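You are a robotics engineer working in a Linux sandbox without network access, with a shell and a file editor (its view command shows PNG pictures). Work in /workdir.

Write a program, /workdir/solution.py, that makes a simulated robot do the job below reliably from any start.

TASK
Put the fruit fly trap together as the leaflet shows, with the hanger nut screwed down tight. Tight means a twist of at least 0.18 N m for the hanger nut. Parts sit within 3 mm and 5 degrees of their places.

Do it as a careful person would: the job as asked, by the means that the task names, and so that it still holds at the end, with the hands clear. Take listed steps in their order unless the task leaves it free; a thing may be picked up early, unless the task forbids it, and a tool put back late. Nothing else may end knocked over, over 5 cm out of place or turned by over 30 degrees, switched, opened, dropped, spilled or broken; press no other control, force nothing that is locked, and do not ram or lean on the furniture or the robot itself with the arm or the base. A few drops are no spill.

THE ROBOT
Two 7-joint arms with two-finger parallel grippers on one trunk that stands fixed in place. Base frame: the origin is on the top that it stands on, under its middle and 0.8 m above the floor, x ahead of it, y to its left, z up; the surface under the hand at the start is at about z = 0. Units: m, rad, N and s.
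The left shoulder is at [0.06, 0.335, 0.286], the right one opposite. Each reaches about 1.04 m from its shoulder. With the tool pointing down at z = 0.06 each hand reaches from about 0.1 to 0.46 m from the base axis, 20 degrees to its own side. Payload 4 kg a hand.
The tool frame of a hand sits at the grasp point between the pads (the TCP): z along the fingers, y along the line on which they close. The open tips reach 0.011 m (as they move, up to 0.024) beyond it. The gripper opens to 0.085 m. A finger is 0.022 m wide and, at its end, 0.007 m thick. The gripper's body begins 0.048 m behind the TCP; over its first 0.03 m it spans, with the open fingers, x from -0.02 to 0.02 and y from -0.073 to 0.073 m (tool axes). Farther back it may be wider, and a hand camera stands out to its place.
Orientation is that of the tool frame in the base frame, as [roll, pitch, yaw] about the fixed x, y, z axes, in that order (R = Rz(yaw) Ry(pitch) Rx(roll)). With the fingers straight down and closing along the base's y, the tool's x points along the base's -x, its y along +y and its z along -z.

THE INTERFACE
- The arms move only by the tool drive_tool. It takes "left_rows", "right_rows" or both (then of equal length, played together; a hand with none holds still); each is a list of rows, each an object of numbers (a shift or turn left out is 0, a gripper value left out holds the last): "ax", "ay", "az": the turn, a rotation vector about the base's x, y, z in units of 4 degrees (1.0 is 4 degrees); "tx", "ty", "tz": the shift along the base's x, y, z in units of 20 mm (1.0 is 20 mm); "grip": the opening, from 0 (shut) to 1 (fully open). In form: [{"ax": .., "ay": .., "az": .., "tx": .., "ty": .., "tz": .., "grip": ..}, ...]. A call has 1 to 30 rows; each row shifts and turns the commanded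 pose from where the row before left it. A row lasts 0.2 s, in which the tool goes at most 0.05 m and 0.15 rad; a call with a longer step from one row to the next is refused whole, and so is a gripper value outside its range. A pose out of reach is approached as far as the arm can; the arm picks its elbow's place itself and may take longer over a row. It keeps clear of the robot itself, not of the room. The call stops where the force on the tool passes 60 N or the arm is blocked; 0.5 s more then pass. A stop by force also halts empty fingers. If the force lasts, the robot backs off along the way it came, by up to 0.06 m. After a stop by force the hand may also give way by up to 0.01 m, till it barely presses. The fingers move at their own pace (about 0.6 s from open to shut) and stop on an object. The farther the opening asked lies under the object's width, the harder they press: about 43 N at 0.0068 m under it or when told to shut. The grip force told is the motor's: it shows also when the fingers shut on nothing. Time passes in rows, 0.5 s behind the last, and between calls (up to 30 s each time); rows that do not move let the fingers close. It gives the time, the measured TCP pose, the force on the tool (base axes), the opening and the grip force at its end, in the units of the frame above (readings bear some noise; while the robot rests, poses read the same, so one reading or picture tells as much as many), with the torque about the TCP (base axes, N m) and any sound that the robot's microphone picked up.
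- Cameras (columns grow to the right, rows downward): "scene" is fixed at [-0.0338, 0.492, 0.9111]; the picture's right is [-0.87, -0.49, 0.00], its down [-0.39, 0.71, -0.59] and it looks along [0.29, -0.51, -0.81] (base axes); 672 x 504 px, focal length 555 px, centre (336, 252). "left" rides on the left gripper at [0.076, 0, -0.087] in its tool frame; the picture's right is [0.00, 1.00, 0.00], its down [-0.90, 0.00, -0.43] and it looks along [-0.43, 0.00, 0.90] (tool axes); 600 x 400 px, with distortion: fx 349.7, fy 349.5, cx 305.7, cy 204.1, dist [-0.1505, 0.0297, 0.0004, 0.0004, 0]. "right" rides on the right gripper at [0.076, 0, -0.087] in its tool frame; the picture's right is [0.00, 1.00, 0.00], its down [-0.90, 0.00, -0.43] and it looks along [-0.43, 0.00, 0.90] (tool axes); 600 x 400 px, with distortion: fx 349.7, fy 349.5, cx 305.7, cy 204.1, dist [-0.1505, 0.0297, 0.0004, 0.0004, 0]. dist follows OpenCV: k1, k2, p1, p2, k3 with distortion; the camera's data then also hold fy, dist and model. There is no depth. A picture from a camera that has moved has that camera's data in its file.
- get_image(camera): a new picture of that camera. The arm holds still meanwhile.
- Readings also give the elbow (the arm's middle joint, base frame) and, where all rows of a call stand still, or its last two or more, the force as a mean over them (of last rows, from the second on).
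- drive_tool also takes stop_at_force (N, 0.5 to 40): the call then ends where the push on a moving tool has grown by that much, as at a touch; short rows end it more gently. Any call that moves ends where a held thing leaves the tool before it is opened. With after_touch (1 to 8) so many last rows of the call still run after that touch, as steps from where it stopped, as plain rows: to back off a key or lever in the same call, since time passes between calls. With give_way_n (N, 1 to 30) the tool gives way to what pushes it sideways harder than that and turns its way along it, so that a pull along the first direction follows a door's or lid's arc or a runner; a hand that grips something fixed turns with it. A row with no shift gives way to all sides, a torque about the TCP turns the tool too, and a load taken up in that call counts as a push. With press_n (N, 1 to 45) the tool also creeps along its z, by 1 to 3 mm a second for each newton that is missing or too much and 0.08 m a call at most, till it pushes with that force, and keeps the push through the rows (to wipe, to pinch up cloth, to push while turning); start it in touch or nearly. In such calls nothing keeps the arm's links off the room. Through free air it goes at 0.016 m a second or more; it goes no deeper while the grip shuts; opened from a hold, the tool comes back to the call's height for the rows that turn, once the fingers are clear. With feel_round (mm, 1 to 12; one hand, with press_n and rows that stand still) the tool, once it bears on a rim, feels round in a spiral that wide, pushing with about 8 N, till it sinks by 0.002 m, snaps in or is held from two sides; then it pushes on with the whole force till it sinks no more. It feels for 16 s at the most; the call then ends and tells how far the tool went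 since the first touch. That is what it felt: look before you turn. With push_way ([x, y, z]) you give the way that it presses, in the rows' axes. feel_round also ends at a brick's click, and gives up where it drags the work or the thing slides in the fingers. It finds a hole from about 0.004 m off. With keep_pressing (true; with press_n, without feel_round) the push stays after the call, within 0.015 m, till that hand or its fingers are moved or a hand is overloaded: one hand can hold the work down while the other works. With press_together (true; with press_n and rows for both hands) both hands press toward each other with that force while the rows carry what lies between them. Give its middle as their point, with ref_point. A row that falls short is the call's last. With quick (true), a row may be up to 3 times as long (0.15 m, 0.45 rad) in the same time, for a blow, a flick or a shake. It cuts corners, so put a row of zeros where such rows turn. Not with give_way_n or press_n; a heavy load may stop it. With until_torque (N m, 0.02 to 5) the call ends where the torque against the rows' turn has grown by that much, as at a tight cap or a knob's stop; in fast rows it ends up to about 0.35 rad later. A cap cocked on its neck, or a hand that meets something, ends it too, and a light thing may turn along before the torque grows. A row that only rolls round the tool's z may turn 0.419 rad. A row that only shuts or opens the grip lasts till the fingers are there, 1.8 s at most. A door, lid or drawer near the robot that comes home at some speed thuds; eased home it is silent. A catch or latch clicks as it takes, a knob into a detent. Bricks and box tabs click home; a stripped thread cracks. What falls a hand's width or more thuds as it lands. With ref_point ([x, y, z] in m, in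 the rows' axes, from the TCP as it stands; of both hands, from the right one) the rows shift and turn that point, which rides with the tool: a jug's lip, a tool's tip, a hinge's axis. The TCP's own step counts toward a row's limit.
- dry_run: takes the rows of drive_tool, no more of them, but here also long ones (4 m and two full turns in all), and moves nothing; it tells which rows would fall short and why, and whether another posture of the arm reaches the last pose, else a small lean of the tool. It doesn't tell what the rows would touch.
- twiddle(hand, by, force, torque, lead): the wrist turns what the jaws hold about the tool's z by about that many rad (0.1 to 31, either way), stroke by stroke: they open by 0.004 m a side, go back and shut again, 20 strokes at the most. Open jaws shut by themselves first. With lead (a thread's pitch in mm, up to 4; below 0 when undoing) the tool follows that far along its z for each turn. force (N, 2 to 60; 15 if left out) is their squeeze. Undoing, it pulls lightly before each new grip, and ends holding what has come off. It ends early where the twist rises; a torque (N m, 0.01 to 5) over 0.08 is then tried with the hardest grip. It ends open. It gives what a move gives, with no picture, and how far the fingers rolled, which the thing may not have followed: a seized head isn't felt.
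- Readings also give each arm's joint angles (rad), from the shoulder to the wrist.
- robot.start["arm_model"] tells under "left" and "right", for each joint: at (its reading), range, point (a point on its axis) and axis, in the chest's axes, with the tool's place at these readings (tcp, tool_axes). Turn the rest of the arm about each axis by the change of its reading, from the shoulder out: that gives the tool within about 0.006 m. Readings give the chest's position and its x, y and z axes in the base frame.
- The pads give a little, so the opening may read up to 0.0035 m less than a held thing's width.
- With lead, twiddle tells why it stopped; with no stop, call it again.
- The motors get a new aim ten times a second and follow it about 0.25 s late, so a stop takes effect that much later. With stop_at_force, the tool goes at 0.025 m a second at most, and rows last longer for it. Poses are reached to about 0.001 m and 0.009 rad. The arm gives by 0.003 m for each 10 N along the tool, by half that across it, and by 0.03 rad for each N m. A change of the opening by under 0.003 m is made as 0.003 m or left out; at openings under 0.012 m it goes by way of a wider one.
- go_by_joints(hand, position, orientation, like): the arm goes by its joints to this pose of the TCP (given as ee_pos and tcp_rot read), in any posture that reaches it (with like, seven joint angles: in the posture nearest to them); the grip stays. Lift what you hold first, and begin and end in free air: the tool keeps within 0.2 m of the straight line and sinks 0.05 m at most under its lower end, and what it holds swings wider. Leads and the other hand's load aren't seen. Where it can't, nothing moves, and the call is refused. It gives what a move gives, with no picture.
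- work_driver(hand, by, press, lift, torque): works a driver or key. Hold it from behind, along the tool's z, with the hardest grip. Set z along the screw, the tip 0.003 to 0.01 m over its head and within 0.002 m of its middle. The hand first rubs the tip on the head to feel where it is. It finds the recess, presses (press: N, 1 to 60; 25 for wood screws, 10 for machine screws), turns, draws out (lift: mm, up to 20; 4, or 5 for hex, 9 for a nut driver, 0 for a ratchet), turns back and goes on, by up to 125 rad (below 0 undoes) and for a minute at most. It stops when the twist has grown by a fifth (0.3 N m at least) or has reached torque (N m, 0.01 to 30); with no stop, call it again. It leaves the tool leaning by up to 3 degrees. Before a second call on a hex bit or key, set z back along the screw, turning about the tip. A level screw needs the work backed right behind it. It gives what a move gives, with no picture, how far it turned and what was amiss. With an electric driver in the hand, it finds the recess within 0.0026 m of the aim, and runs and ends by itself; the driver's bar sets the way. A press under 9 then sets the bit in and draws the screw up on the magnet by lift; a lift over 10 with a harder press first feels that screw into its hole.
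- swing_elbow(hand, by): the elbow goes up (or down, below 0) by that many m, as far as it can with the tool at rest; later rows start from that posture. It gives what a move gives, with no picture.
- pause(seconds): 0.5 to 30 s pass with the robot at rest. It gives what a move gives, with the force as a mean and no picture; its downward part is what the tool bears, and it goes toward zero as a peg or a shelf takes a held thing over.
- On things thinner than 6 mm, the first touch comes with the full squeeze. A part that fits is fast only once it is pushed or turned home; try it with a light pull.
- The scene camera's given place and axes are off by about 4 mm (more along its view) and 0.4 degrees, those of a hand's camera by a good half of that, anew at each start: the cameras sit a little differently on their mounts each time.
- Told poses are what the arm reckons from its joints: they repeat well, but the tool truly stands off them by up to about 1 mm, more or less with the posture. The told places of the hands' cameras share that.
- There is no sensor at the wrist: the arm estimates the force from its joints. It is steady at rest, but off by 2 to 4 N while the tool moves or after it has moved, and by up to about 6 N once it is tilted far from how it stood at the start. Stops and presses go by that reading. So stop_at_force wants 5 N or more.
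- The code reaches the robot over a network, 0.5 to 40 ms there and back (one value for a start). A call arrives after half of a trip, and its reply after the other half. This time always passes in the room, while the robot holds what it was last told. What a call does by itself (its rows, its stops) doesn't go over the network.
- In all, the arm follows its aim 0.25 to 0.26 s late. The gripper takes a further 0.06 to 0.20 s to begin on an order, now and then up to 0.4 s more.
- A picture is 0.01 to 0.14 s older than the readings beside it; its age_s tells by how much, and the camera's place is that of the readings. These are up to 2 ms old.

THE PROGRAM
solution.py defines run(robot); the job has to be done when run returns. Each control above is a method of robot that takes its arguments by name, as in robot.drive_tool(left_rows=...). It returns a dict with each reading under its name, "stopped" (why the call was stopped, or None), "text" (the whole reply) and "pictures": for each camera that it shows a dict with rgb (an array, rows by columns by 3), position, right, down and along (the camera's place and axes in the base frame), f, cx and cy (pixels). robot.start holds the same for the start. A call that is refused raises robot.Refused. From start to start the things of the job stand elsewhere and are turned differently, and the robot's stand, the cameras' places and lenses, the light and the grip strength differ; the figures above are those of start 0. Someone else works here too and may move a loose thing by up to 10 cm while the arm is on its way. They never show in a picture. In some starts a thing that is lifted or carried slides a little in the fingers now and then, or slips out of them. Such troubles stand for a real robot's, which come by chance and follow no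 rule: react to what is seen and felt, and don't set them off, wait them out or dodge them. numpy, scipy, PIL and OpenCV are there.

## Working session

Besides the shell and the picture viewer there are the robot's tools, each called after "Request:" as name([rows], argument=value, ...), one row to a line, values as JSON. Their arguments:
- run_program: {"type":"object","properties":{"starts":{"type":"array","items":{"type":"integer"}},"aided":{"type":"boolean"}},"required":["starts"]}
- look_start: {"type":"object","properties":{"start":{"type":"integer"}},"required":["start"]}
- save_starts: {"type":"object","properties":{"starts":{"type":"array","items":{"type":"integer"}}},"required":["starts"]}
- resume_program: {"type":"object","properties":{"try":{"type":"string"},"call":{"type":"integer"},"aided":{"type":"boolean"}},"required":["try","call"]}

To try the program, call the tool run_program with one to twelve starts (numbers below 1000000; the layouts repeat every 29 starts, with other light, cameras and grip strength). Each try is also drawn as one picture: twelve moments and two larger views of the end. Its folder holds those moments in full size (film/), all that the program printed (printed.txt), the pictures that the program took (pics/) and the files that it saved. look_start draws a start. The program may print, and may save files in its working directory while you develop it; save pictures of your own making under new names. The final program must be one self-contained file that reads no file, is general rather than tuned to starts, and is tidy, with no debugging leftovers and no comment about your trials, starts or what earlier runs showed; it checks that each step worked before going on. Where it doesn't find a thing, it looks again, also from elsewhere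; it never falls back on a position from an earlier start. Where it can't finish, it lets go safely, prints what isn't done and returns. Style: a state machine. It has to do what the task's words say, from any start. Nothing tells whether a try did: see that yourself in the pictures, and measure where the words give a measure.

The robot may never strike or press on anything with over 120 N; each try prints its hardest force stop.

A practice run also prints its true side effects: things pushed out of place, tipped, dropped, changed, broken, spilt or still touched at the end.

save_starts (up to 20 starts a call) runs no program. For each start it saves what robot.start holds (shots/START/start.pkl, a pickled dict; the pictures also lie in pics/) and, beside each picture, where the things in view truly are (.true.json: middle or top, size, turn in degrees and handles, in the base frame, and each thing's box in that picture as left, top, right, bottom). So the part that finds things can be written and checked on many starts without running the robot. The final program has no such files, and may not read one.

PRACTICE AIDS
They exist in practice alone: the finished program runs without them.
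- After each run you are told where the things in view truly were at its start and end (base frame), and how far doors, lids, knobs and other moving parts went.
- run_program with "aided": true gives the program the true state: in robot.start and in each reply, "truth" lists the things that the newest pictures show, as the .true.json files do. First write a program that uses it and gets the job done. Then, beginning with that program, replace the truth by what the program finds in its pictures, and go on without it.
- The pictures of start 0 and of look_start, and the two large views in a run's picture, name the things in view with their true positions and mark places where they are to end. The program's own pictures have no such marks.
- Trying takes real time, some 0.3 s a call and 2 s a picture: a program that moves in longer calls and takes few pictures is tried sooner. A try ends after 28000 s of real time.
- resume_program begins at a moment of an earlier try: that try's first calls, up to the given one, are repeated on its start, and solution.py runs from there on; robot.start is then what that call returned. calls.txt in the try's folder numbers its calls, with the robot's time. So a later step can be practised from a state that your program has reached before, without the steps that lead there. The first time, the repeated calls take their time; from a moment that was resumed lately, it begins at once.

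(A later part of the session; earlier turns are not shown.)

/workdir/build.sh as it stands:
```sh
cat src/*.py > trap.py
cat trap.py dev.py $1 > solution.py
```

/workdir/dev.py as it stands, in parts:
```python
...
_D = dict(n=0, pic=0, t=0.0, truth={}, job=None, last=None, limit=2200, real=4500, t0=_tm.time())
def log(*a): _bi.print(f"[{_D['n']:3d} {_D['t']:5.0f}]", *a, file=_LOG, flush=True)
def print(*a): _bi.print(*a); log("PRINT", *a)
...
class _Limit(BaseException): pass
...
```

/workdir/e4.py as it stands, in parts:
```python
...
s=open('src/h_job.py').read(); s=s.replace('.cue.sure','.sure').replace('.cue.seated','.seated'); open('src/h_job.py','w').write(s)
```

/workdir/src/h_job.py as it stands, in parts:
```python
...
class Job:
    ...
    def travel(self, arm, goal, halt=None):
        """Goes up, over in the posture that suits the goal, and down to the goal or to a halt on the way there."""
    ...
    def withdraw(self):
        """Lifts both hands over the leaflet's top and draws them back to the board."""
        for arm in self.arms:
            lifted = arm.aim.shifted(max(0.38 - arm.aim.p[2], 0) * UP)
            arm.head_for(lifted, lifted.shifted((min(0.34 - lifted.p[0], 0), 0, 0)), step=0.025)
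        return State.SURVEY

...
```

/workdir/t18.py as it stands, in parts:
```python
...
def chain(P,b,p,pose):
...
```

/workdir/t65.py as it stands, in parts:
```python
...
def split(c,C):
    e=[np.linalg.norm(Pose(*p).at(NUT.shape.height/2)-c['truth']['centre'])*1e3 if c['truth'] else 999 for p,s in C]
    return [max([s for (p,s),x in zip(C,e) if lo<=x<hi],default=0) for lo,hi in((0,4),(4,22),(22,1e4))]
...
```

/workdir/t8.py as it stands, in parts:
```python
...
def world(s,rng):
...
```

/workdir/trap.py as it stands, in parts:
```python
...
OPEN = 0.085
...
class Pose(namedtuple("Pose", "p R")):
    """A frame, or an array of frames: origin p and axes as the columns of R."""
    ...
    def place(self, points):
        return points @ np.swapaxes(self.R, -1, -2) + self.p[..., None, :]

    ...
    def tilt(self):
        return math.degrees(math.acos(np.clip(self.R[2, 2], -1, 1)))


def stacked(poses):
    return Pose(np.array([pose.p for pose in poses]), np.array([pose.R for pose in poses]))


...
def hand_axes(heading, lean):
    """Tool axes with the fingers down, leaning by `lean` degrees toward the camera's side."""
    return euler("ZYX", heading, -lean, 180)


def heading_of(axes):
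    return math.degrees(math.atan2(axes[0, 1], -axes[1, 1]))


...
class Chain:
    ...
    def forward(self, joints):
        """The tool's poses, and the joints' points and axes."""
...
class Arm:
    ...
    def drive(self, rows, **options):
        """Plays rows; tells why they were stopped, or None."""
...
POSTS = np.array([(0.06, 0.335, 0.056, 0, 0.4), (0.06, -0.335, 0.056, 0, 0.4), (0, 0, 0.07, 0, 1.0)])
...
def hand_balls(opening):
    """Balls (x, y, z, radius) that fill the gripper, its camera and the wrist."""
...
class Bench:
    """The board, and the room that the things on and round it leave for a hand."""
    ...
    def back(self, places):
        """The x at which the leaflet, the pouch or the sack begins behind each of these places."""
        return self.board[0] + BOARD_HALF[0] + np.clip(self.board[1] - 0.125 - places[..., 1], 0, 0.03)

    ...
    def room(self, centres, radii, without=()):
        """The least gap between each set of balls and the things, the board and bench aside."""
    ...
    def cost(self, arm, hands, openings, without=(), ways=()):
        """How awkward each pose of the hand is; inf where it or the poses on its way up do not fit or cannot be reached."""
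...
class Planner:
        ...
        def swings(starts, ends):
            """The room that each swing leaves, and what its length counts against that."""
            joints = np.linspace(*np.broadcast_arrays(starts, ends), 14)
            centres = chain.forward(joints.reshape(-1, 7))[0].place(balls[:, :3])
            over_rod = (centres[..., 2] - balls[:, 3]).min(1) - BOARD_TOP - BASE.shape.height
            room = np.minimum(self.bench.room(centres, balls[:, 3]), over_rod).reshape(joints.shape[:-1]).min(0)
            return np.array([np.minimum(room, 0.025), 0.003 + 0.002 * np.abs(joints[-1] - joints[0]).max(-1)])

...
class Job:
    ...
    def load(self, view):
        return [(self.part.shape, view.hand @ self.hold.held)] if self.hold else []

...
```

```bash
cd /workdir && cat > x_swing.py <<'EOF'
def _setup(job):
    rb = job.robot._r; out = []; job.withdraw(); L, R = job.arms
    seed = int(abs(L.picture['rgb'].sum())) % 100000; rng = np.random.default_rng(seed)
    job.bench.board = np.array([0.235, 0.055])
    arm, other = (L, R) if seed % 2 else (R, L)
    job.travel(other, other.parking)
    real = rb.go_by_joints
    class Spy:
        start = rb.start; Refused = rb.Refused
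        def __getattr__(s, n): return getattr(job.robot, n)
        def go_by_joints(s, **k):
            rec = dict(k, q0=arm.joints.copy(), p0=tuple(arm.pose), opening=arm.opening); out.append(rec); t = _D['t']
            try: r = job.robot.go_by_joints(**k)
            except rb.Refused as e: rec['refused'] = str(e); raise
            rec.update(q1=r[arm.name + '_joint angles'], dt=r['t'] - t); return r
    arm.robot = Spy()
    try:
        for i in range(400):
            if rng.random() < 0.2 and not arm.parked: goal = arm.parking
            else:
                goal = Pose(np.array([rng.uniform(.13, .32), arm.side * rng.uniform(-.28, .45), .265]), hand_axes(rng.uniform(-180, 180), rng.choice([0, 0, 25, 37, 46, 64, -18, -26, -35])))
                if job.bench.cost(arm, stacked([goal]), (OPEN,))[0] > 2.0: continue
            try: job.travel(arm, goal)
            except Trouble as e:
                log('TROUBLE', e); out[-1]['trouble'] = str(e); out[-1]['at'] = tuple(arm.pose); arm.drive([{}]); arm.aim = arm.pose
            _pk.dump(out, open('swings.pkl', 'wb'))
            if _D['t'] > 1100: break
    finally: _pk.dump(out, open('swings.pkl', 'wb'))
    raise _Limit()
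EOF
sh build.sh x_swing.py
```

```text
(no output)
```

Request:
run_program(starts=[3,18,19,32], aided=true)

```text
start 3: the program ran to its end; ended at 1102 s after 319 calls; force stops 0; side effects: none; picture: runs/037_start3/film.png
truly, at the start (base frame, m): strainer disc middle [0.19, -0.207, 0.027], turned -127.0 degrees; lure holder middle [0.28, -0.288, 0.025], turned -90.0 degrees; lure ring middle [0.143, -0.067, 0.031], turned -136.0 degrees; trap sleeve middle [0.235, 0.183, 0.049], turned -90.0 degrees; entry plate middle [0.235, -0.075, 0.031], turned -90.0 degrees; rain shield middle [0.245, 0.318, 0.033], turned -90.0 degrees; hanger nut middle [0.158, 0.198, 0.029], turned 64.0 degrees; sack top middle [0.654, -0.195, 0.332]; pouch top middle [0.469, -0.057, 0.127]; trap leaflet middle [0.433, 0.274, 0.167], turned -91.0 degrees; mycorrhizae pouch middle [0.409, -0.022, 0.054], turned -121.0 degrees; worm castings sack middle [0.593, -0.171, 0.106], turned -125.0 degrees; trap base middle [0.235, 0.055, 0.094], turned -90.0 degrees; measuring spoon middle [0.46, 0.106, 0.004], turned -25.0 degrees; trap work board middle [0.235, 0.055, 0.008], turned -90.0 degrees; trap leaflet stand middle [0.428, 0.275, 0.017], turned -90.0 degrees
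truly, at the end (base frame, m): strainer disc middle [0.19, -0.207, 0.027], turned -127.0 degrees; lure holder middle [0.28, -0.288, 0.025], turned -90.0 degrees; lure ring middle [0.143, -0.067, 0.031], turned -136.0 degrees; trap sleeve middle [0.235, 0.183, 0.049], turned -90.0 degrees; entry plate middle [0.235, -0.075, 0.031], turned -90.0 degrees; rain shield middle [0.245, 0.318, 0.033], turned -90.0 degrees; hanger nut middle [0.158, 0.198, 0.029], turned 64.0 degrees; trap base middle [0.235, 0.055, 0.094], turned -90.0 degrees; potting scoop middle [0.285, -0.42, 0.021], turned -28.0 degrees; trap work board middle [0.235, 0.055, 0.008], turned -90.0 degrees; pouch top middle [0.469, -0.057, 0.127]; mycorrhizae pouch middle [0.409, -0.022, 0.054], turned -121.0 degrees; ball of twine middle [0.24, -0.73, 0.035], turned -90.0 degrees; plant label middle [0.22, -0.565, 0.001], turned -75.0 degrees; small spray bottle middle [0.22, -0.885, 0.112], turned 110.0 degrees
DEV LIMIT

start 18: the program ran to its end; ended at 1104 s after 338 calls; force stops 0; side effects: none; picture: runs/037_start18/film.png
truly, at the start (base frame, m): strainer disc middle [0.235, -0.195, 0.027], turned -90.0 degrees; lure ring middle [0.221, -0.278, 0.031], turned 154.0 degrees; trap sleeve middle [0.16, 0.165, 0.049], turned 179.0 degrees; entry plate middle [0.235, -0.075, 0.031], turned -90.0 degrees; rain shield middle [0.245, 0.318, 0.033], turned -90.0 degrees; hanger nut middle [0.149, 0.413, 0.029], turned -152.0 degrees; sack top middle [0.654, -0.195, 0.332]; worm castings sack middle [0.593, -0.171, 0.106], turned -125.0 degrees; pouch top middle [0.469, -0.057, 0.127]; trap leaflet middle [0.433, 0.274, 0.167], turned -91.0 degrees; mycorrhizae pouch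 middle [0.409, -0.022, 0.054], turned -121.0 degrees; measuring spoon middle [0.46, 0.106, 0.004], turned -25.0 degrees; trap leaflet stand middle [0.428, 0.275, 0.017], turned -90.0 degrees; trap base middle [0.235, 0.055, 0.094], turned -90.0 degrees; part-used water bottle middle [0.802, -0.04, 0.163], turned -122.0 degrees; trap work board middle [0.235, 0.055, 0.008], turned -90.0 degrees
truly, at the end (base frame, m): strainer disc middle [0.235, -0.195, 0.027], turned -90.0 degrees; lure holder middle [0.13, -0.262, 0.02], turned -7.0 degrees; lure ring middle [0.221, -0.278, 0.031], turned 154.0 degrees; trap sleeve middle [0.16, 0.165, 0.049], turned 179.0 degrees; entry plate middle [0.235, -0.075, 0.031], turned -90.0 degrees; rain shield middle [0.245, 0.318, 0.033], turned -90.0 degrees; hanger nut middle [0.149, 0.413, 0.029], turned -152.0 degrees; trap base middle [0.235, 0.055, 0.094], turned -90.0 degrees; trap work board middle [0.235, 0.055, 0.008], turned -90.0 degrees; pouch top middle [0.469, -0.057, 0.127]; mycorrhizae pouch middle [0.409, -0.022, 0.054], turned -121.0 degrees; measuring spoon middle [0.46, 0.106, 0.004], turned -25.0 degrees; ball of twine middle [0.24, -0.73, 0.035], turned -90.0 degrees; plant label middle [0.22, -0.565, 0.001], turned -75.0 degrees; trap leaflet middle [0.439, 0.277, 0.167], turned -89.0 degrees; small spray bottle middle [0.22, -0.885, 0.112], turned 110.0 degrees
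DEV LIMIT

start 19: the program ran to its end; ended at 1103 s after 316 calls; force stops 0; side effects: none; picture: runs/037_start19/film.png
truly, at the start (base frame, m): strainer disc middle [0.235, -0.195, 0.027], turned -90.0 degrees; lure holder middle [0.28, -0.288, 0.025], turned -90.0 degrees; lure ring middle [0.193, -0.288, 0.031], turned -90.0 degrees; trap sleeve middle [0.189, 0.187, 0.049], turned -100.0 degrees; entry plate middle [0.198, -0.075, 0.031], turned 33.0 degrees; rain shield middle [0.245, 0.318, 0.033], turned -90.0 degrees; hanger nut middle [0.156, 0.347, 0.029], turned 96.0 degrees; trap leaflet middle [0.433, 0.274, 0.167], turned -91.0 degrees; pouch top middle [0.469, -0.057, 0.127]; sack top middle [0.654, -0.195, 0.332]; mycorrhizae pouch middle [0.409, -0.022, 0.054], turned -121.0 degrees; measuring spoon middle [0.46, 0.106, 0.004], turned -25.0 degrees; trap leaflet stand middle [0.428, 0.275, 0.017], turned -90.0 degrees; trap base middle [0.235, 0.055, 0.094], turned -90.0 degrees; worm castings sack middle [0.593, -0.171, 0.106], turned -125.0 degrees; bottle cap middle [0.783, 0.13, 0.321], turned -87.0 degrees
truly, at the end (base frame, m): strainer disc middle [0.235, -0.195, 0.027], turned -90.0 degrees; lure ring middle [0.193, -0.288, 0.031], turned -90.0 degrees; trap sleeve middle [0.189, 0.187, 0.049], turned -100.0 degrees; entry plate middle [0.198, -0.075, 0.031], turned 33.0 degrees; rain shield middle [0.245, 0.318, 0.033], turned -90.0 degrees; hanger nut middle [0.156, 0.347, 0.029], turned 96.0 degrees; trap base middle [0.235, 0.055, 0.094], turned -90.0 degrees; trap work board middle [0.235, 0.055, 0.008], turned -90.0 degrees; mycorrhizae pouch middle [0.409, -0.022, 0.054], turned -121.0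 degrees; pouch top middle [0.469, -0.057, 0.127]; ball of twine middle [0.24, -0.73, 0.035], turned -90.0 degrees; plant label middle [0.22, -0.565, 0.001], turned -75.0 degrees; potting scoop middle [0.285, -0.42, 0.021], turned -28.0 degrees; small spray bottle middle [0.22, -0.885, 0.112], turned 110.0 degrees
DEV LIMIT

start 32: the program ran to its end; ended at 1108 s after 321 calls; force stops 0; side effects: none; picture: runs/037_start32/film.png
truly, at the start (base frame, m): strainer disc middle [0.19, -0.207, 0.027], turned -127.0 degrees; lure holder middle [0.28, -0.288, 0.025], turned -90.0 degrees; lure ring middle [0.143, -0.067, 0.031], turned -136.0 degrees; trap sleeve middle [0.235, 0.183, 0.049], turned -90.0 degrees; entry plate middle [0.235, -0.075, 0.031], turned -90.0 degrees; rain shield middle [0.245, 0.318, 0.033], turned -90.0 degrees; hanger nut middle [0.158, 0.198, 0.029], turned 64.0 degrees; sack top middle [0.654, -0.195, 0.332]; trap leaflet middle [0.433, 0.274, 0.167], turned -91.0 degrees; worm castings sack middle [0.593, -0.171, 0.106], turned -125.0 degrees; pouch top middle [0.469, -0.057, 0.127]; trap leaflet stand middle [0.428, 0.275, 0.017], turned -90.0 degrees; mycorrhizae pouch middle [0.409, -0.022, 0.054], turned -121.0 degrees; trap base middle [0.235, 0.055, 0.094], turned -90.0 degrees; trap work board middle [0.235, 0.055, 0.008], turned -90.0 degrees; part-used water bottle middle [0.802, -0.04, 0.163], turned -122.0 degrees
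truly, at the end (base frame, m): strainer disc middle [0.19, -0.207, 0.027], turned -127.0 degrees; lure ring middle [0.143, -0.067, 0.031], turned -136.0 degrees; trap sleeve middle [0.235, 0.183, 0.049], turned -90.0 degrees; entry plate middle [0.235, -0.075, 0.031], turned -90.0 degrees; rain shield middle [0.245, 0.318, 0.033], turned -90.0 degrees; hanger nut middle [0.158, 0.198, 0.029], turned 64.0 degrees; trap base middle [0.235, 0.055, 0.094], turned -90.0 degrees; trap work board middle [0.235, 0.055, 0.008], turned -90.0 degrees; mycorrhizae pouch middle [0.409, -0.022, 0.054], turned -121.0 degrees; pouch top middle [0.469, -0.057, 0.127]; trap leaflet middle [0.433, 0.274, 0.167], turned -91.0 degrees; ball of twine middle [0.24, -0.73, 0.035], turned -90.0 degrees; plant label middle [0.22, -0.565, 0.001], turned -75.0 degrees; small spray bottle middle [0.22, -0.885, 0.112], turned 110.0 degrees; trap leaflet stand middle [0.428, 0.275, 0.017], turned -90.0 degrees; potting scoop middle [0.285, -0.42, 0.021], turned -28.0 degrees
DEV LIMIT
```

```bash
cd /workdir && cat > t73.py <<'EOF'
import t8,pickle,glob,numpy as np
from trap import *
arms,b,P=t8.world(3,np.random.default_rng(0)); A={a.name:a for a in arms}; b.things={}
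R=[]
def seg(p,a,c):
    d=c-a; s=np.clip(((p-a)@d)/max(d@d,1e-9),0,1); return np.linalg.norm(p-a-s[:,None]*d,axis=1)
for f in sorted(glob.glob('runs/037_*/swings.pkl')):
    st=int(f.split('start')[1].split('/')[0])%29; arms,_,_=t8.world(st,np.random.default_rng(0)); A={a.name:a for a in arms}
    for i,r in enumerate(pickle.load(open(f,'rb'))):
        arm=A[r['hand']]; q0,q1=r['q0'],np.array(r['like']); J=np.linspace(q0,q1,40); T,pts,ax=arm.chain.forward(J)
        dev=seg(T.p,T.p[0],T.p[-1]).max(); sink=min(T.p[0,2],T.p[-1,2])-T.p[:,2].min(); balls=hand_balls(r['opening']); c=T.place(balls[:,:3])
        post=[(np.hypot(np.maximum(np.linalg.norm(c[...,:2]-p[:2],axis=-1)-p[2],0),np.maximum(c[...,2]-p[4],0))-balls[:,3]).min() for p in POSTS]
        R.append(dict(r,f=f[5:-11],i=i,dev=dev,sink=sink,post=post,room=b.room(c,balls[:,3]).min(),dq=np.abs(np.array(r['q1'])-q1).max() if 'q1' in r else np.nan,span=np.abs(q1-q0).max(),lim=np.minimum(q1-arm.chain.limits[:,0],arm.chain.limits[:,1]-q1).min()))
if __name__=='__main__':
    print(len(R),sum('refused' in r for r in R),sum('trouble' in r for r in R))
    def show(r): print(r['f'],r['i'],r['hand'][0],'dev%.2f sink%.2f post'%(r['dev'],r['sink']),np.round(r['post'],3),'span%.1f lim%.2f dq%.2f dt%.0f'%(r['span'],r['lim'],r['dq'],r.get('dt',0)),np.round(r['q0'],1),np.round(r['like'],1),r.get('trouble','')[-20:])
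    for r in R:
        if 'refused' in r: show(r)
    ok=[r for r in R if 'q1' in r]
    print('ok: dev',np.percentile([r['dev'] for r in ok],[50,90,99,100]).round(2),'sink',np.percentile([r['sink'] for r in ok],[50,90,99,100]).round(3),'dq',np.percentile([r['dq'] for r in ok],[50,90,99,100]).round(2))
    for r in ok:
        if r['dq']>.3 or 'trouble' in r: show(r)
EOF
python t73.py
```

```text
767 4 1
037_start18 91 l dev0.02 sink0.02 post [0.022 0.298 0.051] span0.4 lim0.15 dqnan dt0 [ 1.5  0.1  0.4  1.9 -0.   1.1 -2.8] [ 1.6  0.1  0.5  2.2  0.1  1.5 -2.9] 
037_start19 52 l dev0.10 sink0.00 post [0.004 0.507 0.182] span2.7 lim0.16 dqnan dt0 [-1.3 -0.1  0.1  1.7  0.   1.5  1.4] [ 0.1 -0.5  0.   2.4 -0.3  1.3 -1.3] ll short of its goal
037_start32 82 l dev0.01 sink0.00 post [0.041 0.207 0.05 ] span1.1 lim0.42 dqnan dt0 [ 1.6  0.4  0.4  1.8  0.1  1.9 -1.4] [ 2.   0.4  1.2  2.1 -0.   1.6 -2.6] 
037_start32 86 l dev0.07 sink0.01 post [0.018 0.145 0.082] span4.0 lim0.36 dqnan dt0 [ 1.3  0.5 -0.   1.4  0.2  1.6  1.4] [ 1.8  0.4  1.3  2.2  0.   1.6 -2.6] 
ok: dev [0.03 0.15 0.25 0.26] sink [0.    0.014 0.041 0.056] dq [0.03 0.11 0.22 0.68]
037_start3 75 l dev0.06 sink0.01 post [0.048 0.429 0.17 ] span4.2 lim0.26 dq0.44 dt13 [ 0.4 -0.1  0.1  2.2 -0.5  1.  -1.4] [-0.9 -0.   0.   2.1 -0.2  1.4  2.8] 
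037_start3 79 l dev0.02 sink0.01 post [0.13  0.269 0.006] span3.2 lim0.39 dq0.36 dt10 [ 0.6 -0.1 -0.1  2.1 -0.   1.1 -1.4] [ 1.3 -0.  -0.1  2.1  0.5  0.8  1.8] 
037_start3 171 l dev0.02 sink0.02 post [0.095 0.38  0.133] span4.7 lim0.52 dq0.68 dt15 [-0.5 -0.  -0.1  2.3 -0.6  1.3  2.3] [ 0.8 -0.  -0.   2.  -0.   1.1 -2.5] 
```

```bash
cd /workdir && cat > t74.py <<'EOF'
from t73 import *
ok=[r for r in R if 'q1' in r]; s=np.array([np.abs(np.array(r['q1'])-r['q0']).max() for r in ok]); dt=np.array([r['dt'] for r in ok]); c=np.polyfit(s,dt,1); res=dt-np.polyval(c,s); print(c,np.percentile(res,[1,10,50,90,99]).round(1))
def show(r,e): print(r['f'],r['i'],r['hand'][0],'res%.1f dev%.2f sink%.3f room%.3f post'%(e,r['dev'],r['sink'],r['room']),np.round(r['post'],3),'span%.1f dq%.2f'%(r['span'],r['dq']),(r['p0'][0]*1e3).round(),(np.array(r['position'])*1e3).round())
for r,e in zip(ok,res):
    if e>1.5 or r['dev']>.2 or r['sink']>.045 or r['room']<.004: show(r,e)
EOF
python t74.py; grep -n "go_by" runs/037_start18/log.txt | awk -F'F \\[' '{split($2,a,"[],]"); m=sqrt(a[1]^2+a[2]^2+a[3]^2); if (m>5.5) print $0}' | cut -c1-150 | head
```

```text
[2.88560097 0.71361011] [-0.7 -0.4  0.1  0.2  0.3]
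037_start18 26 l res-0.1 dev0.25 sink0.000 room0.043 post [0.043 0.08  0.184] span2.4 dq0.01 [132. 390. 452.] [ 226. -243.  265.]
037_start18 27 l res0.1 dev0.26 sink0.000 room0.044 post [0.044 0.08  0.184] span2.5 dq0.04 [ 226. -242.  265.] [131. 389. 451.]
037_start18 48 l res0.1 dev0.26 sink0.000 room0.034 post [0.034 0.152 0.041] span2.2 dq0.05 [ 254. -154.  265.] [139. 411. 451.]
037_start18 55 l res-0.5 dev0.21 sink0.000 room0.044 post [0.044 0.176 0.159] span1.5 dq0.03 [150. 414. 451.] [ 301. -142.  265.]
037_start18 58 l res-0.3 dev0.22 sink0.000 room0.044 post [0.044 0.19  0.066] span1.3 dq0.02 [242. -83. 265.] [136. 429. 451.]
037_start18 61 l res-0.1 dev0.25 sink0.000 room0.042 post [0.043 0.104 0.042] span3.0 dq0.05 [108. 407. 451.] [ 131. -173.  265.]
037_start18 62 l res0.2 dev0.25 sink0.000 room0.042 post [0.043 0.104 0.042] span3.1 dq0.00 [ 131. -172.  265.] [108. 407. 451.]
037_start18 80 l res-0.0 dev0.21 sink0.000 room0.045 post [0.048 0.198 0.063] span2.7 dq0.06 [122. 424. 451.] [186. -99. 265.]
037_start18 81 l res0.1 dev0.21 sink0.000 room0.044 post [0.048 0.198 0.063] span2.7 dq0.02 [186. -99. 265.] [122. 425. 451.]
037_start18 95 l res-0.1 dev0.22 sink0.000 room0.046 post [0.046 0.131 0.077] span1.9 dq0.03 [110. 428. 451.] [142. -87. 265.]
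037_start18 96 l res0.2 dev0.22 sink0.000 room0.042 post [0.047 0.132 0.078] span2.0 dq0.03 [143. -88. 265.] [111. 428. 451.]
037_start18 158 l res-0.5 dev0.26 sink0.000 room0.028 post [0.04  0.109 0.261] span1.8 dq0.02 [148. 382. 451.] [ 292. -272.  265.]
037_start18 168 l res0.2 dev0.22 sink0.000 room0.026 post [0.026 0.157 0.182] span2.5 dq0.02 [ 262. -203.  265.] [141. 399. 401.]
037_start18 171 l res-0.7 dev0.22 sink0.000 room0.046 post [0.046 0.132 0.207] span1.9 dq0.01 [137. 411. 451.] [ 252. -154.  265.]
037_start18 172 l res-0.5 dev0.22 sink0.000 room0.046 post [0.046 0.132 0.207] span1.9 dq0.03 [ 252. -154.  265.] [138. 411. 451.]
037_start18 177 l res0.4 dev0.26 sink0.000 room0.043 post [0.043 0.082 0.207] span1.8 dq0.00 [ 228. -239.  266.] [132. 390. 451.]
037_start18 180 l res-0.9 dev0.22 sink0.000 room0.028 post [0.041 0.102 0.028] span2.3 dq0.03 [112. 427. 452.] [147. -92. 265.]
037_start19 21 l res-0.6 dev0.26 sink0.000 room0.040 post [0.04  0.095 0.226] span1.8 dq0.01 [147. 381. 451.] [ 289. -273.  265.]
037_start19 38 l res0.5 dev0.23 sink0.000 room0.033 post [0.045 0.148 0.215] span2.7 dq0.04 [ 312. -238.  265.] [153. 391. 401.]
037_start19 46 l res-0.7 dev0.07 sink0.056 room0.024 post [0.067 0.271 0.083] span2.9 dq0.05 [260. 300. 365.] [260.   0. 365.]
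037_start19 53 l res-0.3 dev0.06 sink0.000 room-0.007 post [-0.007  0.525  0.289] span1.6 dq0.02 [133. 364. 306.] [302. 223. 265.]
037_start19 80 l res0.3 dev0.20 sink0.000 room0.028 post [0.028 0.127 0.08 ] span2.3 dq0.00 [ 270. -120.  264.] [142. 420. 401.]
037_start19 90 l res-0.6 dev0.24 sink0.000 room0.043 post [0.043 0.091 0.089] span1.7 dq0.00 [122. 408. 452.] [ 188. -169.  265.]
037_start19 118 l res-0.6 dev0.21 sink0.000 room0.041 post [0.041 0.143 0.068] span1.7 dq0.01 [130. 423. 451.] [ 218. -108.  265.]
037_start19 136 l res-0.0 dev0.22 sink0.000 room0.031 post [0.031 0.177 0.251] span1.9 dq0.03 [154. 399. 401.] [ 317. -205.  265.]
037_start19 137 l res0.5 dev0.22 sink0.000 room0.031 post [0.031 0.177 0.251] span1.9 dq0.03 [ 316. -205.  265.] [154. 399. 401.]
037_start19 153 l res-0.6 dev0.21 sink0.000 room0.040 post [0.04  0.134 0.133] span1.7 dq0.03 [130. 413. 451.] [ 221. -147.  265.]
037_start19 172 l res-0.1 dev0.21 sink0.000 room0.025 post [0.025 0.193 0.228] span2.4 dq0.03 [155. 398. 351.] [ 319. -205.  265.]
037_start3 29 l res-0.6 dev0.25 sink0.000 room0.040 post [0.04  0.087 0.226] span1.8 dq0.02 [139. 386. 451.] [ 257. -254.  265.]
037_start3 51 l res-0.1 dev0.22 sink0.000 room0.040 post [0.04  0.141 0.194] span2.5 dq0.03 [153. 384. 401.] [ 313. -265.  265.]
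037_start3 52 l res0.1 dev0.23 sink0.000 room0.048 post [0.062 0.142 0.192] span2.6 dq0.02 [ 312. -264.  265.] [153. 384. 451.]
037_start3 60 l res-0.5 dev0.21 sink0.000 room0.018 post [0.055 0.041 0.031] span1.9 dq0.02 [188. 446. 265.] [ 154. -189.  265.]
037_start3 83 l res-0.7 dev0.21 sink0.000 room0.043 post [0.043 0.122 0.121] span2.0 dq0.01 [135. 421. 452.] [ 237. -114.  265.]
037_start3 146 l res-0.4 dev0.24 sink0.000 room0.042 post [0.042 0.145 0.219] span1.6 dq0.02 [154. 391. 452.] [ 316. -234.  265.]
037_start3 147 l res-0.2 dev0.24 sink0.000 room0.042 post [0.042 0.145 0.219] span1.6 dq0.01 [ 316. -234.  265.] [154. 391. 451.]
037_start3 178 l res0.3 dev0.06 sink0.000 room0.004 post [0.004 0.574 0.264] span2.9 dq0.05 [100. 600. 380.] [197. 336. 265.]
037_start3 179 l res0.2 dev0.05 sink0.000 room0.004 post [0.004 0.275 0.023] span1.3 dq0.05 [197. 336. 265.] [138.  96. 265.]
037_start32 2 l res-0.5 dev0.25 sink0.000 room0.044 post [0.044 0.064 0.187] span2.1 dq0.05 [ 202. -196.  265.] [126. 401. 451.]
037_start32 10 l res0.3 dev0.07 sink0.050 room0.038 post [0.077 0.261 0.038] span2.8 dq0.02 [241. 269. 265.] [194.  -8. 265.]
037_start32 12 l res-0.5 dev0.25 sink0.000 room0.028 post [0.041 0.028 0.114] span2.2 dq0.07 [ 169. -185.  265.] [117. 404. 451.]
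037_start32 17 l res-0.6 dev0.25 sink0.000 room0.036 post [0.036 0.064 0.121] span1.8 dq0.05 [131. 385. 451.] [ 227. -259.  265.]
037_start32 18 l res-0.2 dev0.26 sink0.000 room0.036 post [0.036 0.064 0.122] span1.9 dq0.06 [ 227. -259.  265.] [132. 385. 451.]
037_start32 114 l res0.2 dev0.21 sink0.000 room0.046 post [0.046 0.148 0.173] span2.0 dq0.03 [ 250. -124.  265.] [137. 419. 451.]
037_start32 127 l res-0.0 dev0.06 sink0.051 room0.005 post [0.242 0.155 0.005] span4.4 dq0.02 [279. -69. 265.] [173.  12. 265.]
037_start32 131 l res0.2 dev0.06 sink0.049 room0.058 post [0.058 0.302 0.072] span1.2 dq0.01 [189.  15. 265.] [265. 325. 265.]
037_start32 154 l res0.2 dev0.07 sink0.046 room0.038 post [0.141 0.256 0.038] span1.1 dq0.03 [275.  18. 265.] [133.  48. 265.]
037_start32 178 l res0.1 dev0.21 sink0.004 room0.013 post [0.013 0.206 0.027] span2.9 dq0.14 [188. 358. 265.] [225. -69. 265.]
```

View /workdir/runs/037_start18/film.png

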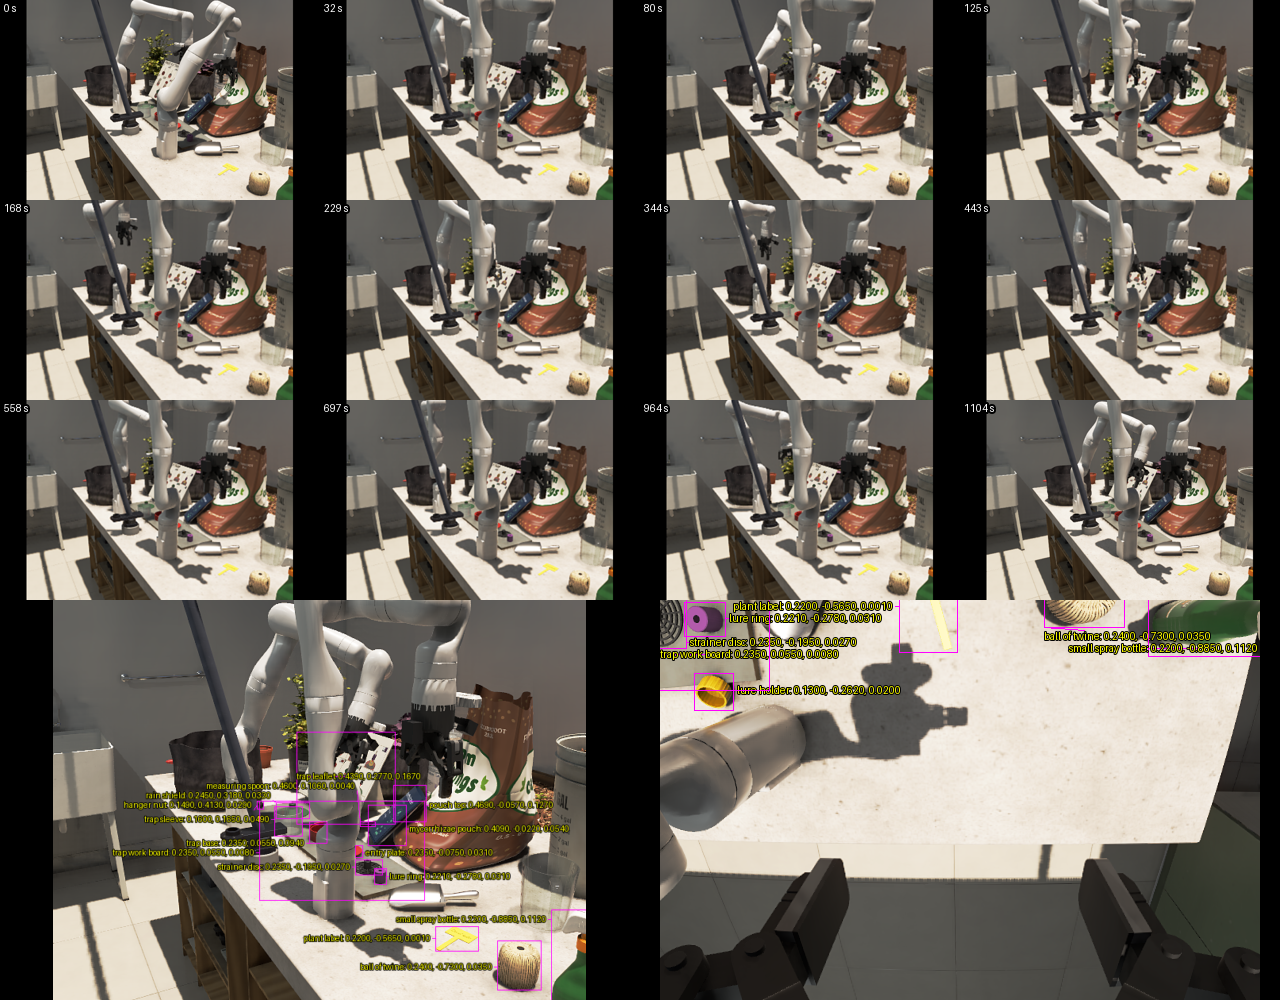

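```bash
cd /workdir && cat > t75.py <<'EOF'
"""bystanders that moved"""
import glob,pickle,numpy as np,sys
PARTS={'strainer disc','lure holder','lure ring','trap sleeve','entry plate','rain shield','hanger nut','trap base'}
for r in sorted(glob.glob('runs/'+sys.argv[1])):
    last={}; seen={}
    for f in sorted(glob.glob(r+'/v*.pkl')):
        d=pickle.load(open(f,'rb'))
        for t in d['truth'] or []:
            n=t['name']
            if n in PARTS: continue
            c=np.array(t['centre'])
            if n in last and np.linalg.norm(c-last[n])>.0025: print(r[5:],n,((c-last[n])*1e3).round(),'between',seen[n],f[-7:-4],d['state'],d['part'])
            last[n]=c; seen[n]=f[-7:-4]
EOF
python t75.py '03[26]_*'; cat > t76.py <<'EOF'
from t73 import *
# closest approach of the whole arm to the leaflet's top edge
b.board=np.array([.235,.055])
out=[]
for r in R:
    if 'q1' not in r: continue
    st=int(r['f'].split('start')[1])%29; arm=A[r['hand']]
    T,pts,ax=arm.chain.forward(np.linspace(r['q0'],np.array(r['q1']),40)); balls=hand_balls(r['opening']); c=T.place(balls[:,:3])
    lf=0.82*(b.back(c)+np.maximum(.7*c[...,2]-.016,.008)-c[...,0])-balls[:,3]
    out.append((lf.min(),r['f'],r['i'],r['dev'],r['dq'],c.reshape(-1,3)[lf.argmin()].round(3)))
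for o in sorted(out,key=lambda o:o[0])[:14]: print('%.3f'%o[0],o[1],o[2],'dev%.2f dq%.2f'%o[3:5],o[5])
EOF
python t76.py; head -12 runs/037_start18/log.txt | cut -c1-150; python - <<'EOF'
import pickle,numpy as np
for s in (18,3,19,22,0):
    st=pickle.load(open(f'/workdir/shots/{s}/start.pkl','rb')); print(s,st['left_ee_pos'],st['left_tcp_rot'],st['right_ee_pos'])
EOF
```

```text
032_start13 bark crumb [-104.   57.    0.] between 069 069 grasp hanger nut
032_start17 dry leaf [130. -44.   1.] between 071 072 grasp hanger nut
032_start17 dry leaf [-130.   44.   -1.] between 072 072 grasp hanger nut
032_start18 dry leaf [130. -44.   1.] between 091 091 set_down hanger nut
032_start22 bark crumb [-104.   57.    0.] between 103 103 grasp hanger nut
032_start22 bark crumb [104. -57.   0.] between 103 104 approach hanger nut
032_start22 bark crumb [-104.   57.    0.] between 104 104 approach hanger nut
032_start22 bark crumb [104. -57.   0.] between 105 105 approach hanger nut
032_start22 bark crumb [-104.   57.    0.] between 106 106 approach hanger nut
032_start22 bark crumb [104. -57.   0.] between 107 107 approach hanger nut
032_start22 bark crumb [-104.   57.    0.] between 108 108 locate hanger nut
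032_start22 bark crumb [104. -57.   0.] between 108 110 locate hanger nut
032_start22 bark crumb [-104.   57.    0.] between 110 110 locate hanger nut
032_start22 bark crumb [104. -57.   0.] between 111 112 locate hanger nut
032_start22 bark crumb [-104.   57.    0.] between 117 117 approach hanger nut
032_start22 bark crumb [104. -57.   0.] between 117 118 locate hanger nut
032_start22 bark crumb [-104.   57.    0.] between 118 118 locate hanger nut
032_start22 bark crumb [104. -57.   0.] between 118 119 locate hanger nut
032_start22 bark crumb [-104.   57.    0.] between 119 119 locate hanger nut
032_start22 bark crumb [104. -57.   0.] between 120 120 locate hanger nut
032_start22 bark crumb [-104.   57.    0.] between 120 121 locate hanger nut
032_start22 bark crumb [104. -57.   0.] between 121 121 locate hanger nut
032_start30 dry leaf [130. -44.   1.] between 118 119 grasp hanger nut
032_start33 bark crumb [-104.   57.    0.] between 088 107 grasp hanger nut
032_start38 dry leaf [130. -44.   1.] between 082 082 grasp hanger nut
032_start38 dry leaf [-130.   44.   -1.] between 082 083 set_down hanger nut
032_start39 trap leaflet [8. 9. 0.] between 090 091 approach rain shield
032_start39 bark crumb [-104.   57.    0.] between 076 135 grasp hanger nut
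032_start41 bark crumb [104. -57.   0.] between 091 091 grasp hanger nut
032_start41 dry leaf [-130.   44.   -1.] between 091 092 set_down hanger nut
032_start41 dry leaf [130. -44.   1.] between 092 097 set_down hanger nut
032_start41 dry leaf [-130.   44.   -1.] between 097 098 set_down hanger nut
032_start41 dry leaf [130. -44.   1.] between 098 098 set_down hanger nut
032_start41 dry leaf [-130.   44.   -1.] between 098 102 align hanger nut
032_start5 bark crumb [-104.   57.    0.] between 061 069 grasp hanger nut
032_start52 dry leaf [-130.   44.   -1.] between 057 058 approach sleeve
032_start52 bark crumb [-104.   57.    0.] between 080 096 grasp hanger nut
032_start52 trap leaflet [4. 0. 0.] between 102 103 grasp hanger nut
036_start31 dry leaf [130. -44.   1.] between 068 069 approach hanger nut
036_start31 dry leaf [-130.   44.   -1.] between 069 070 approach hanger nut
036_start31 dry leaf [130. -44.   1.] between 070 070 approach hanger nut
036_start31 dry leaf [-130.   44.   -1.] between 070 071 approach hanger nut
036_start31 bark crumb [-104.   57.    0.] between 068 072 grasp hanger nut
036_start31 dry leaf [130. -44.   1.] between 073 073 set_down hanger nut
036_start32 bark crumb [-104.   57.    0.] between 056 056 grasp rain shield
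036_start34 bark crumb [-104.   57.    0.] between 065 073 grasp hanger nut
036_start44 dry leaf [130. -44.   1.] between 074 074 set_down hanger nut
036_start44 dry leaf [-130.   44.   -1.] between 074 080 align hanger nut
036_start44 trap leaflet [ 4. -1.  0.] between 087 088 inspect hanger nut
036_start48 bark crumb [-104.   57.    0.] between 056 070 approach hanger nut
036_start51 bark crumb [-104.   57.    0.] between 056 056 grasp rain shield
036_start51 bark crumb [104. -57.   0.] between 056 064 grasp hanger nut
036_start51 dry leaf [130. -44.   1.] between 064 064 grasp hanger nut
036_start51 dry leaf [-130.   44.   -1.] between 064 065 set_down hanger nut
036_start56 bark crumb [104. -57.   0.] between 060 060 grasp rain shield
036_start56 dry leaf [130. -44.   1.] between 060 060 grasp rain shield
036_start64 bark crumb [-104.   57.    0.] between 060 060 grasp rain shield
036_start64 bark crumb [104. -57.   0.] between 060 064 grasp rain shield
036_start64 trap leaflet [ 4. -3.  0.] between 064 065 align rain shield
036_start64 bark crumb [-104.   57.    0.] between 086 086 grasp hanger nut
036_start64 dry leaf [130. -44.   1.] between 090 091 grasp hanger nut
036_start64 dry leaf [-130.   44.   -1.] between 091 092 set_down hanger nut
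036_start68 bark crumb [-104.   57.    0.] between 065 073 grasp hanger nut
0.025 037_start18 128 dev0.13 dq0.01 [0.476 0.129 0.28 ]
0.031 037_start32 44 dev0.06 dq0.05 [0.487 0.146 0.343]
0.032 037_start32 156 dev0.03 dq0.01 [0.487 0.004 0.4  ]
0.032 037_start32 157 dev0.01 dq0.00 [0.487 0.004 0.4  ]
0.032 037_start32 67 dev0.10 dq0.02 [0.431 0.074 0.229]
0.038 037_start18 194 dev0.14 dq0.04 [0.495 0.093 0.331]
0.044 037_start32 185 dev0.06 dq0.02 [0.457 0.093 0.322]
0.047 037_start32 186 dev0.03 dq0.03 [ 0.438 -0.001  0.302]
0.049 037_start3 9 dev0.10 dq0.05 [0.479 0.13  0.363]
0.049 037_start32 138 dev0.03 dq0.02 [0.467 0.282 0.401]
0.049 037_start32 137 dev0.03 dq0.03 [0.467 0.281 0.401]
0.050 037_start32 98 dev0.18 dq0.03 [ 0.52  -0.012  0.479]
0.050 037_start18 152 dev0.02 dq0.03 [0.435 0.168 0.302]
0.050 037_start19 38 dev0.23 dq0.04 [ 0.488 -0.004  0.342]
[  0     0] clock 22:12:30
[  0     0] STATE withdraw strainer disc left  cost 0.0 cpu 0 real 0 board 
[  3    10]    go_by r   [99.8, -600.2, 379.6] h0 F [1.2, 0.7, 0.0] Tz 0.05 op 0.0853 
[  5    15]    go_by l   [260.2, 150.6, 314.9] h-85 F [1.3, 1.4, 1.9] Tz -0.25 op 0.0853 
[  6    18]    go_by l   [176.6, 431.3, 265.2] h-85 F [2.2, -0.2, 0.1] Tz -0.37 op 0.0853 
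[  8    21]    go_by l   [260.3, 299.8, 365.0] h-85 F [2.0, 1.8, -0.8] Tz -0.25 op 0.0853 
[  9    32]    go_by l   [166.3, 82.8, 265.1] h-1 F [0.7, 0.0, 0.6] Tz -0.11 op 0.0853 
[ 11    40]    go_by l   [116.7, 471.2, 401.4] h-0 F [1.9, 0.1, 0.7] Tz -0.12 op 0.0853 
[ 12    42]    go_by l   [99.6, 600.4, 380.1] h0 F [1.3, -0.9, 0.5] Tz -0.15 op 0.0853 
[ 14    46]    go_by l   [135.7, 502.8, 351.2] h22 F [1.2, -0.2, 0.0] Tz -0.07 op 0.0853 
[ 15    53]    go_by l   [244.9, 212.0, 264.7] h97 F [1.4, -0.1, 0.4] Tz -0.1 op 0.0853 
[ 17    57]    go_by l   [219.4, -38.0, 264.8] h-58 F [2.1, 0.5, 0.5] Tz -0.2 op 0.0853 
18 [0.4442, 0.1179, 0.308] [3.141, 0.0, 3.141] [0.5038, -0.2028, 0.2774]
3 [0.3642, 0.0935, 0.3497] [-3.141, -0.002, -3.141] [0.4005, -0.227, 0.3558]
19 [0.4446, 0.1171, 0.2853] [3.141, -0.001, 3.142] [0.4106, -0.2073, 0.3656]
22 [0.5371, 0.082, 0.2881] [-3.141, 0.0, 3.141] [0.4737, -0.2649, 0.2821]
0 [0.4434, 0.1221, 0.2886] [-3.14, 0.0, -3.141] [0.3668, -0.2768, 0.3271]
```

```bash
cd /workdir; cat > t77.py <<'EOF'
import pickle,re,sys,numpy as np
from trap import *
for r,a,b_ in (('036_start64',64,65),('032_start39',90,91),('036_start44',87,88),('032_start52',102,103)):
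    D=[pickle.load(open(f'runs/{r}/v{i:03d}.pkl','rb')) for i in (a,b_)]; print('==',r,[d['call'] for d in D],D[0]['board'].round(3))
    for d in D:
        h=Pose(*d['hand']); bn=Bench(); bn.board=d['board']; B=hand_balls(d['opening']); c=h.place(B[:,:3]); lf=0.82*(bn.back(c)+np.maximum(.7*c[...,2]-.016,.008)-c[...,0])-B[:,3]
        print('  view',(h.p*1e3).round(),'h%.0f'%heading_of(h.R),'lean%.0f'%Pose(h.p,-h.R).tilt(),'leaflet gap %.3f'%lf.min(),B[lf.argmin()].round(3),[(t['centre'],t.get('yaw'),t.get('tilt'),t.get('size')) for t in d['truth'] if t['name']=='trap leaflet'])
    n=0
    for l in open(f'runs/{r}/log.txt'):
        m=re.match(r'\[ *(\d+)',l)
        if m and D[0]['call']<int(m[1])<=D[1]['call'] and 'fit' not in l and 'press_n' not in l and 'grip [' not in l: print('   ',l[:135].rstrip())
EOF
python t77.py
```

```text
== 036_start64 [324, 330] [0.236 0.007]
  view [280. 244.  59.] h135 lean37 leaflet gap 0.021 [ 0.     0.047 -0.05   0.02 ] [([0.433, 0.224, 0.167], -91.0, 0, [0.42, 0.193, 0.265])]
  view [394.  15. 265.] h120 lean37 leaflet gap 0.049 [ 0.     0.042 -0.05   0.02 ] [([0.437, 0.221, 0.167], -89.0, 0, [0.42, 0.193, 0.265])]
    [326   648] STATE align rain shield right 37 cost 1.2 cpu 97 real 1139 board
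    [328   652]    go_by r   [393.6, 14.7, 265.3] h120 F [0.7, 0.2, -0.9] Tz 0.06 op 0.0237
== 032_start39 [480, 493] [0.285 0.104]
  view [336.  20. 205.] h-29 lean59 leaflet gap 0.047 [ 0.081 -0.008 -0.097  0.024] [([0.483, 0.324, 0.167], -91.0, 0, [0.42, 0.193, 0.265])]
  view [302. -40. 236.] h-30 lean17 leaflet gap 0.148 [ 0.008 -0.046  0.007  0.004] [([0.491, 0.333, 0.167], -90.0, 0, [0.42, 0.193, 0.265])]
    [482   962]    drive l {'stop_at_force': 6}  [314.1, -19.8, 113.1] h-29 F [0.9, -1.4, 0.0] Tz -0.16 op 0.0028
    [483   964]    drive l {'stop_at_force': 6}  [315.3, -19.6, 104.5] h-29 F [0.6, -1.4, 0.2] Tz -0.16 op 0.0032 stopped in row 7 (left ha
    [484   965]    drive l {'stop_at_force': 6}  [315.0, -19.1, 103.9] h-29 F [1.1, -1.2, 1.3] Tz -0.04 op 0.0032 stopped in row 3 (left ha
    [486   968] STATE approach rain shield left 107 cost 16.2 cpu 147 real 1419 board [284.8, 104.3]
    [488   974]    go_by l   [302.9, -39.8, 265.0] h-30 F [0.1, -0.6, -0.5] Tz 0.14 op 0.0268
    [490   977]    drive l {'stop_at_force': 12}  [302.5, -40.1, 236.2] h-30 F [0.5, 0.0, 1.1] Tz 0.28 op 0.0268
== 036_start44 [519, 586] [0.284 0.008]
  view [312.  21. 204.] h-155 lean0 leaflet gap 0.130 [-0.008 -0.023  0.019  0.004] [([0.483, 0.224, 0.167], -91.0, 0, [0.42, 0.193, 0.265])]
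  view [417. 111. 265.] h144 lean25 leaflet gap 0.078 [ 0.     0.046 -0.05   0.02 ] [([0.487, 0.223, 0.167], -90.0, 0, [0.42, 0.193, 0.265])]
    [520  1153] STATE tighten hanger nut right 0 cost 0.4 cpu 168 real 2519 board
    [580  1252] PRINT hanger nut, tighten: the fingers have lost the eye
    [580  1252] STATE recover hanger nut right 0 cost 0.4 cpu 168 real 2924 board
    [583  1255] STATE inspect hanger nut right 0 cost 0.4 cpu 168 real 2932 board
    [584  1258]    go_by r   [417.1, 111.5, 264.4] h144 F [-3.0, -0.1, -0.4] Tz -0.02 op 0.0381
== 032_start52 [528, 538] [0.284 0.055]
  view [441. 222. 265.] h-30 lean10 leaflet gap 0.039 [ 0.081 -0.008 -0.097  0.024] [([0.483, 0.274, 0.167], -91.0, 0, [0.42, 0.193, 0.265])]
  view [359. 256.  48.] h-138 lean14 leaflet gap 0.005 [-0.008 -0.024  0.019  0.004] [([0.487, 0.274, 0.167], -90.0, 0, [0.42, 0.193, 0.265])]
    [529  1084]    go_by l   [370.1, 266.5, 265.3] h-137 F [-1.3, -0.6, -0.3] Tz -0.17 op 0.0853
    [531  1091]    drive l {'stop_at_force': 12}  [369.8, 265.9, 147.2] h-137 F [-1.5, -0.2, -0.3] Tz -0.12 op 0.0853
    [531  1091] STATE grasp hanger nut left -75 cost 9.8 cpu 206 real 1718 board
    [534  1096]    drive l {'stop_at_force': 6}  [369.7, 266.2, 100.2] h-137 F [-0.6, -0.3, 1.1] Tz -0.17 op 0.0407
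    [535  1098]    drive l {'stop_at_force': 6}  [361.1, 258.6, 56.0] h-137 F [-2.2, -0.4, 1.3] Tz -0.25 op 0.0407 stopped in row 11 (left
    [536  1100]    drive l {'stop_at_force': 6}  [359.6, 256.7, 49.4] h-137 F [-2.4, -0.7, 0.6] Tz -0.09 op 0.0407 stopped in row 3 (left h
    [537  1100]    drive l {'stop_at_force': 6}  [359.2, 256.5, 47.5] h-138 F [-4.2, -0.1, 3.7] Tz -0.08 op 0.0407
```

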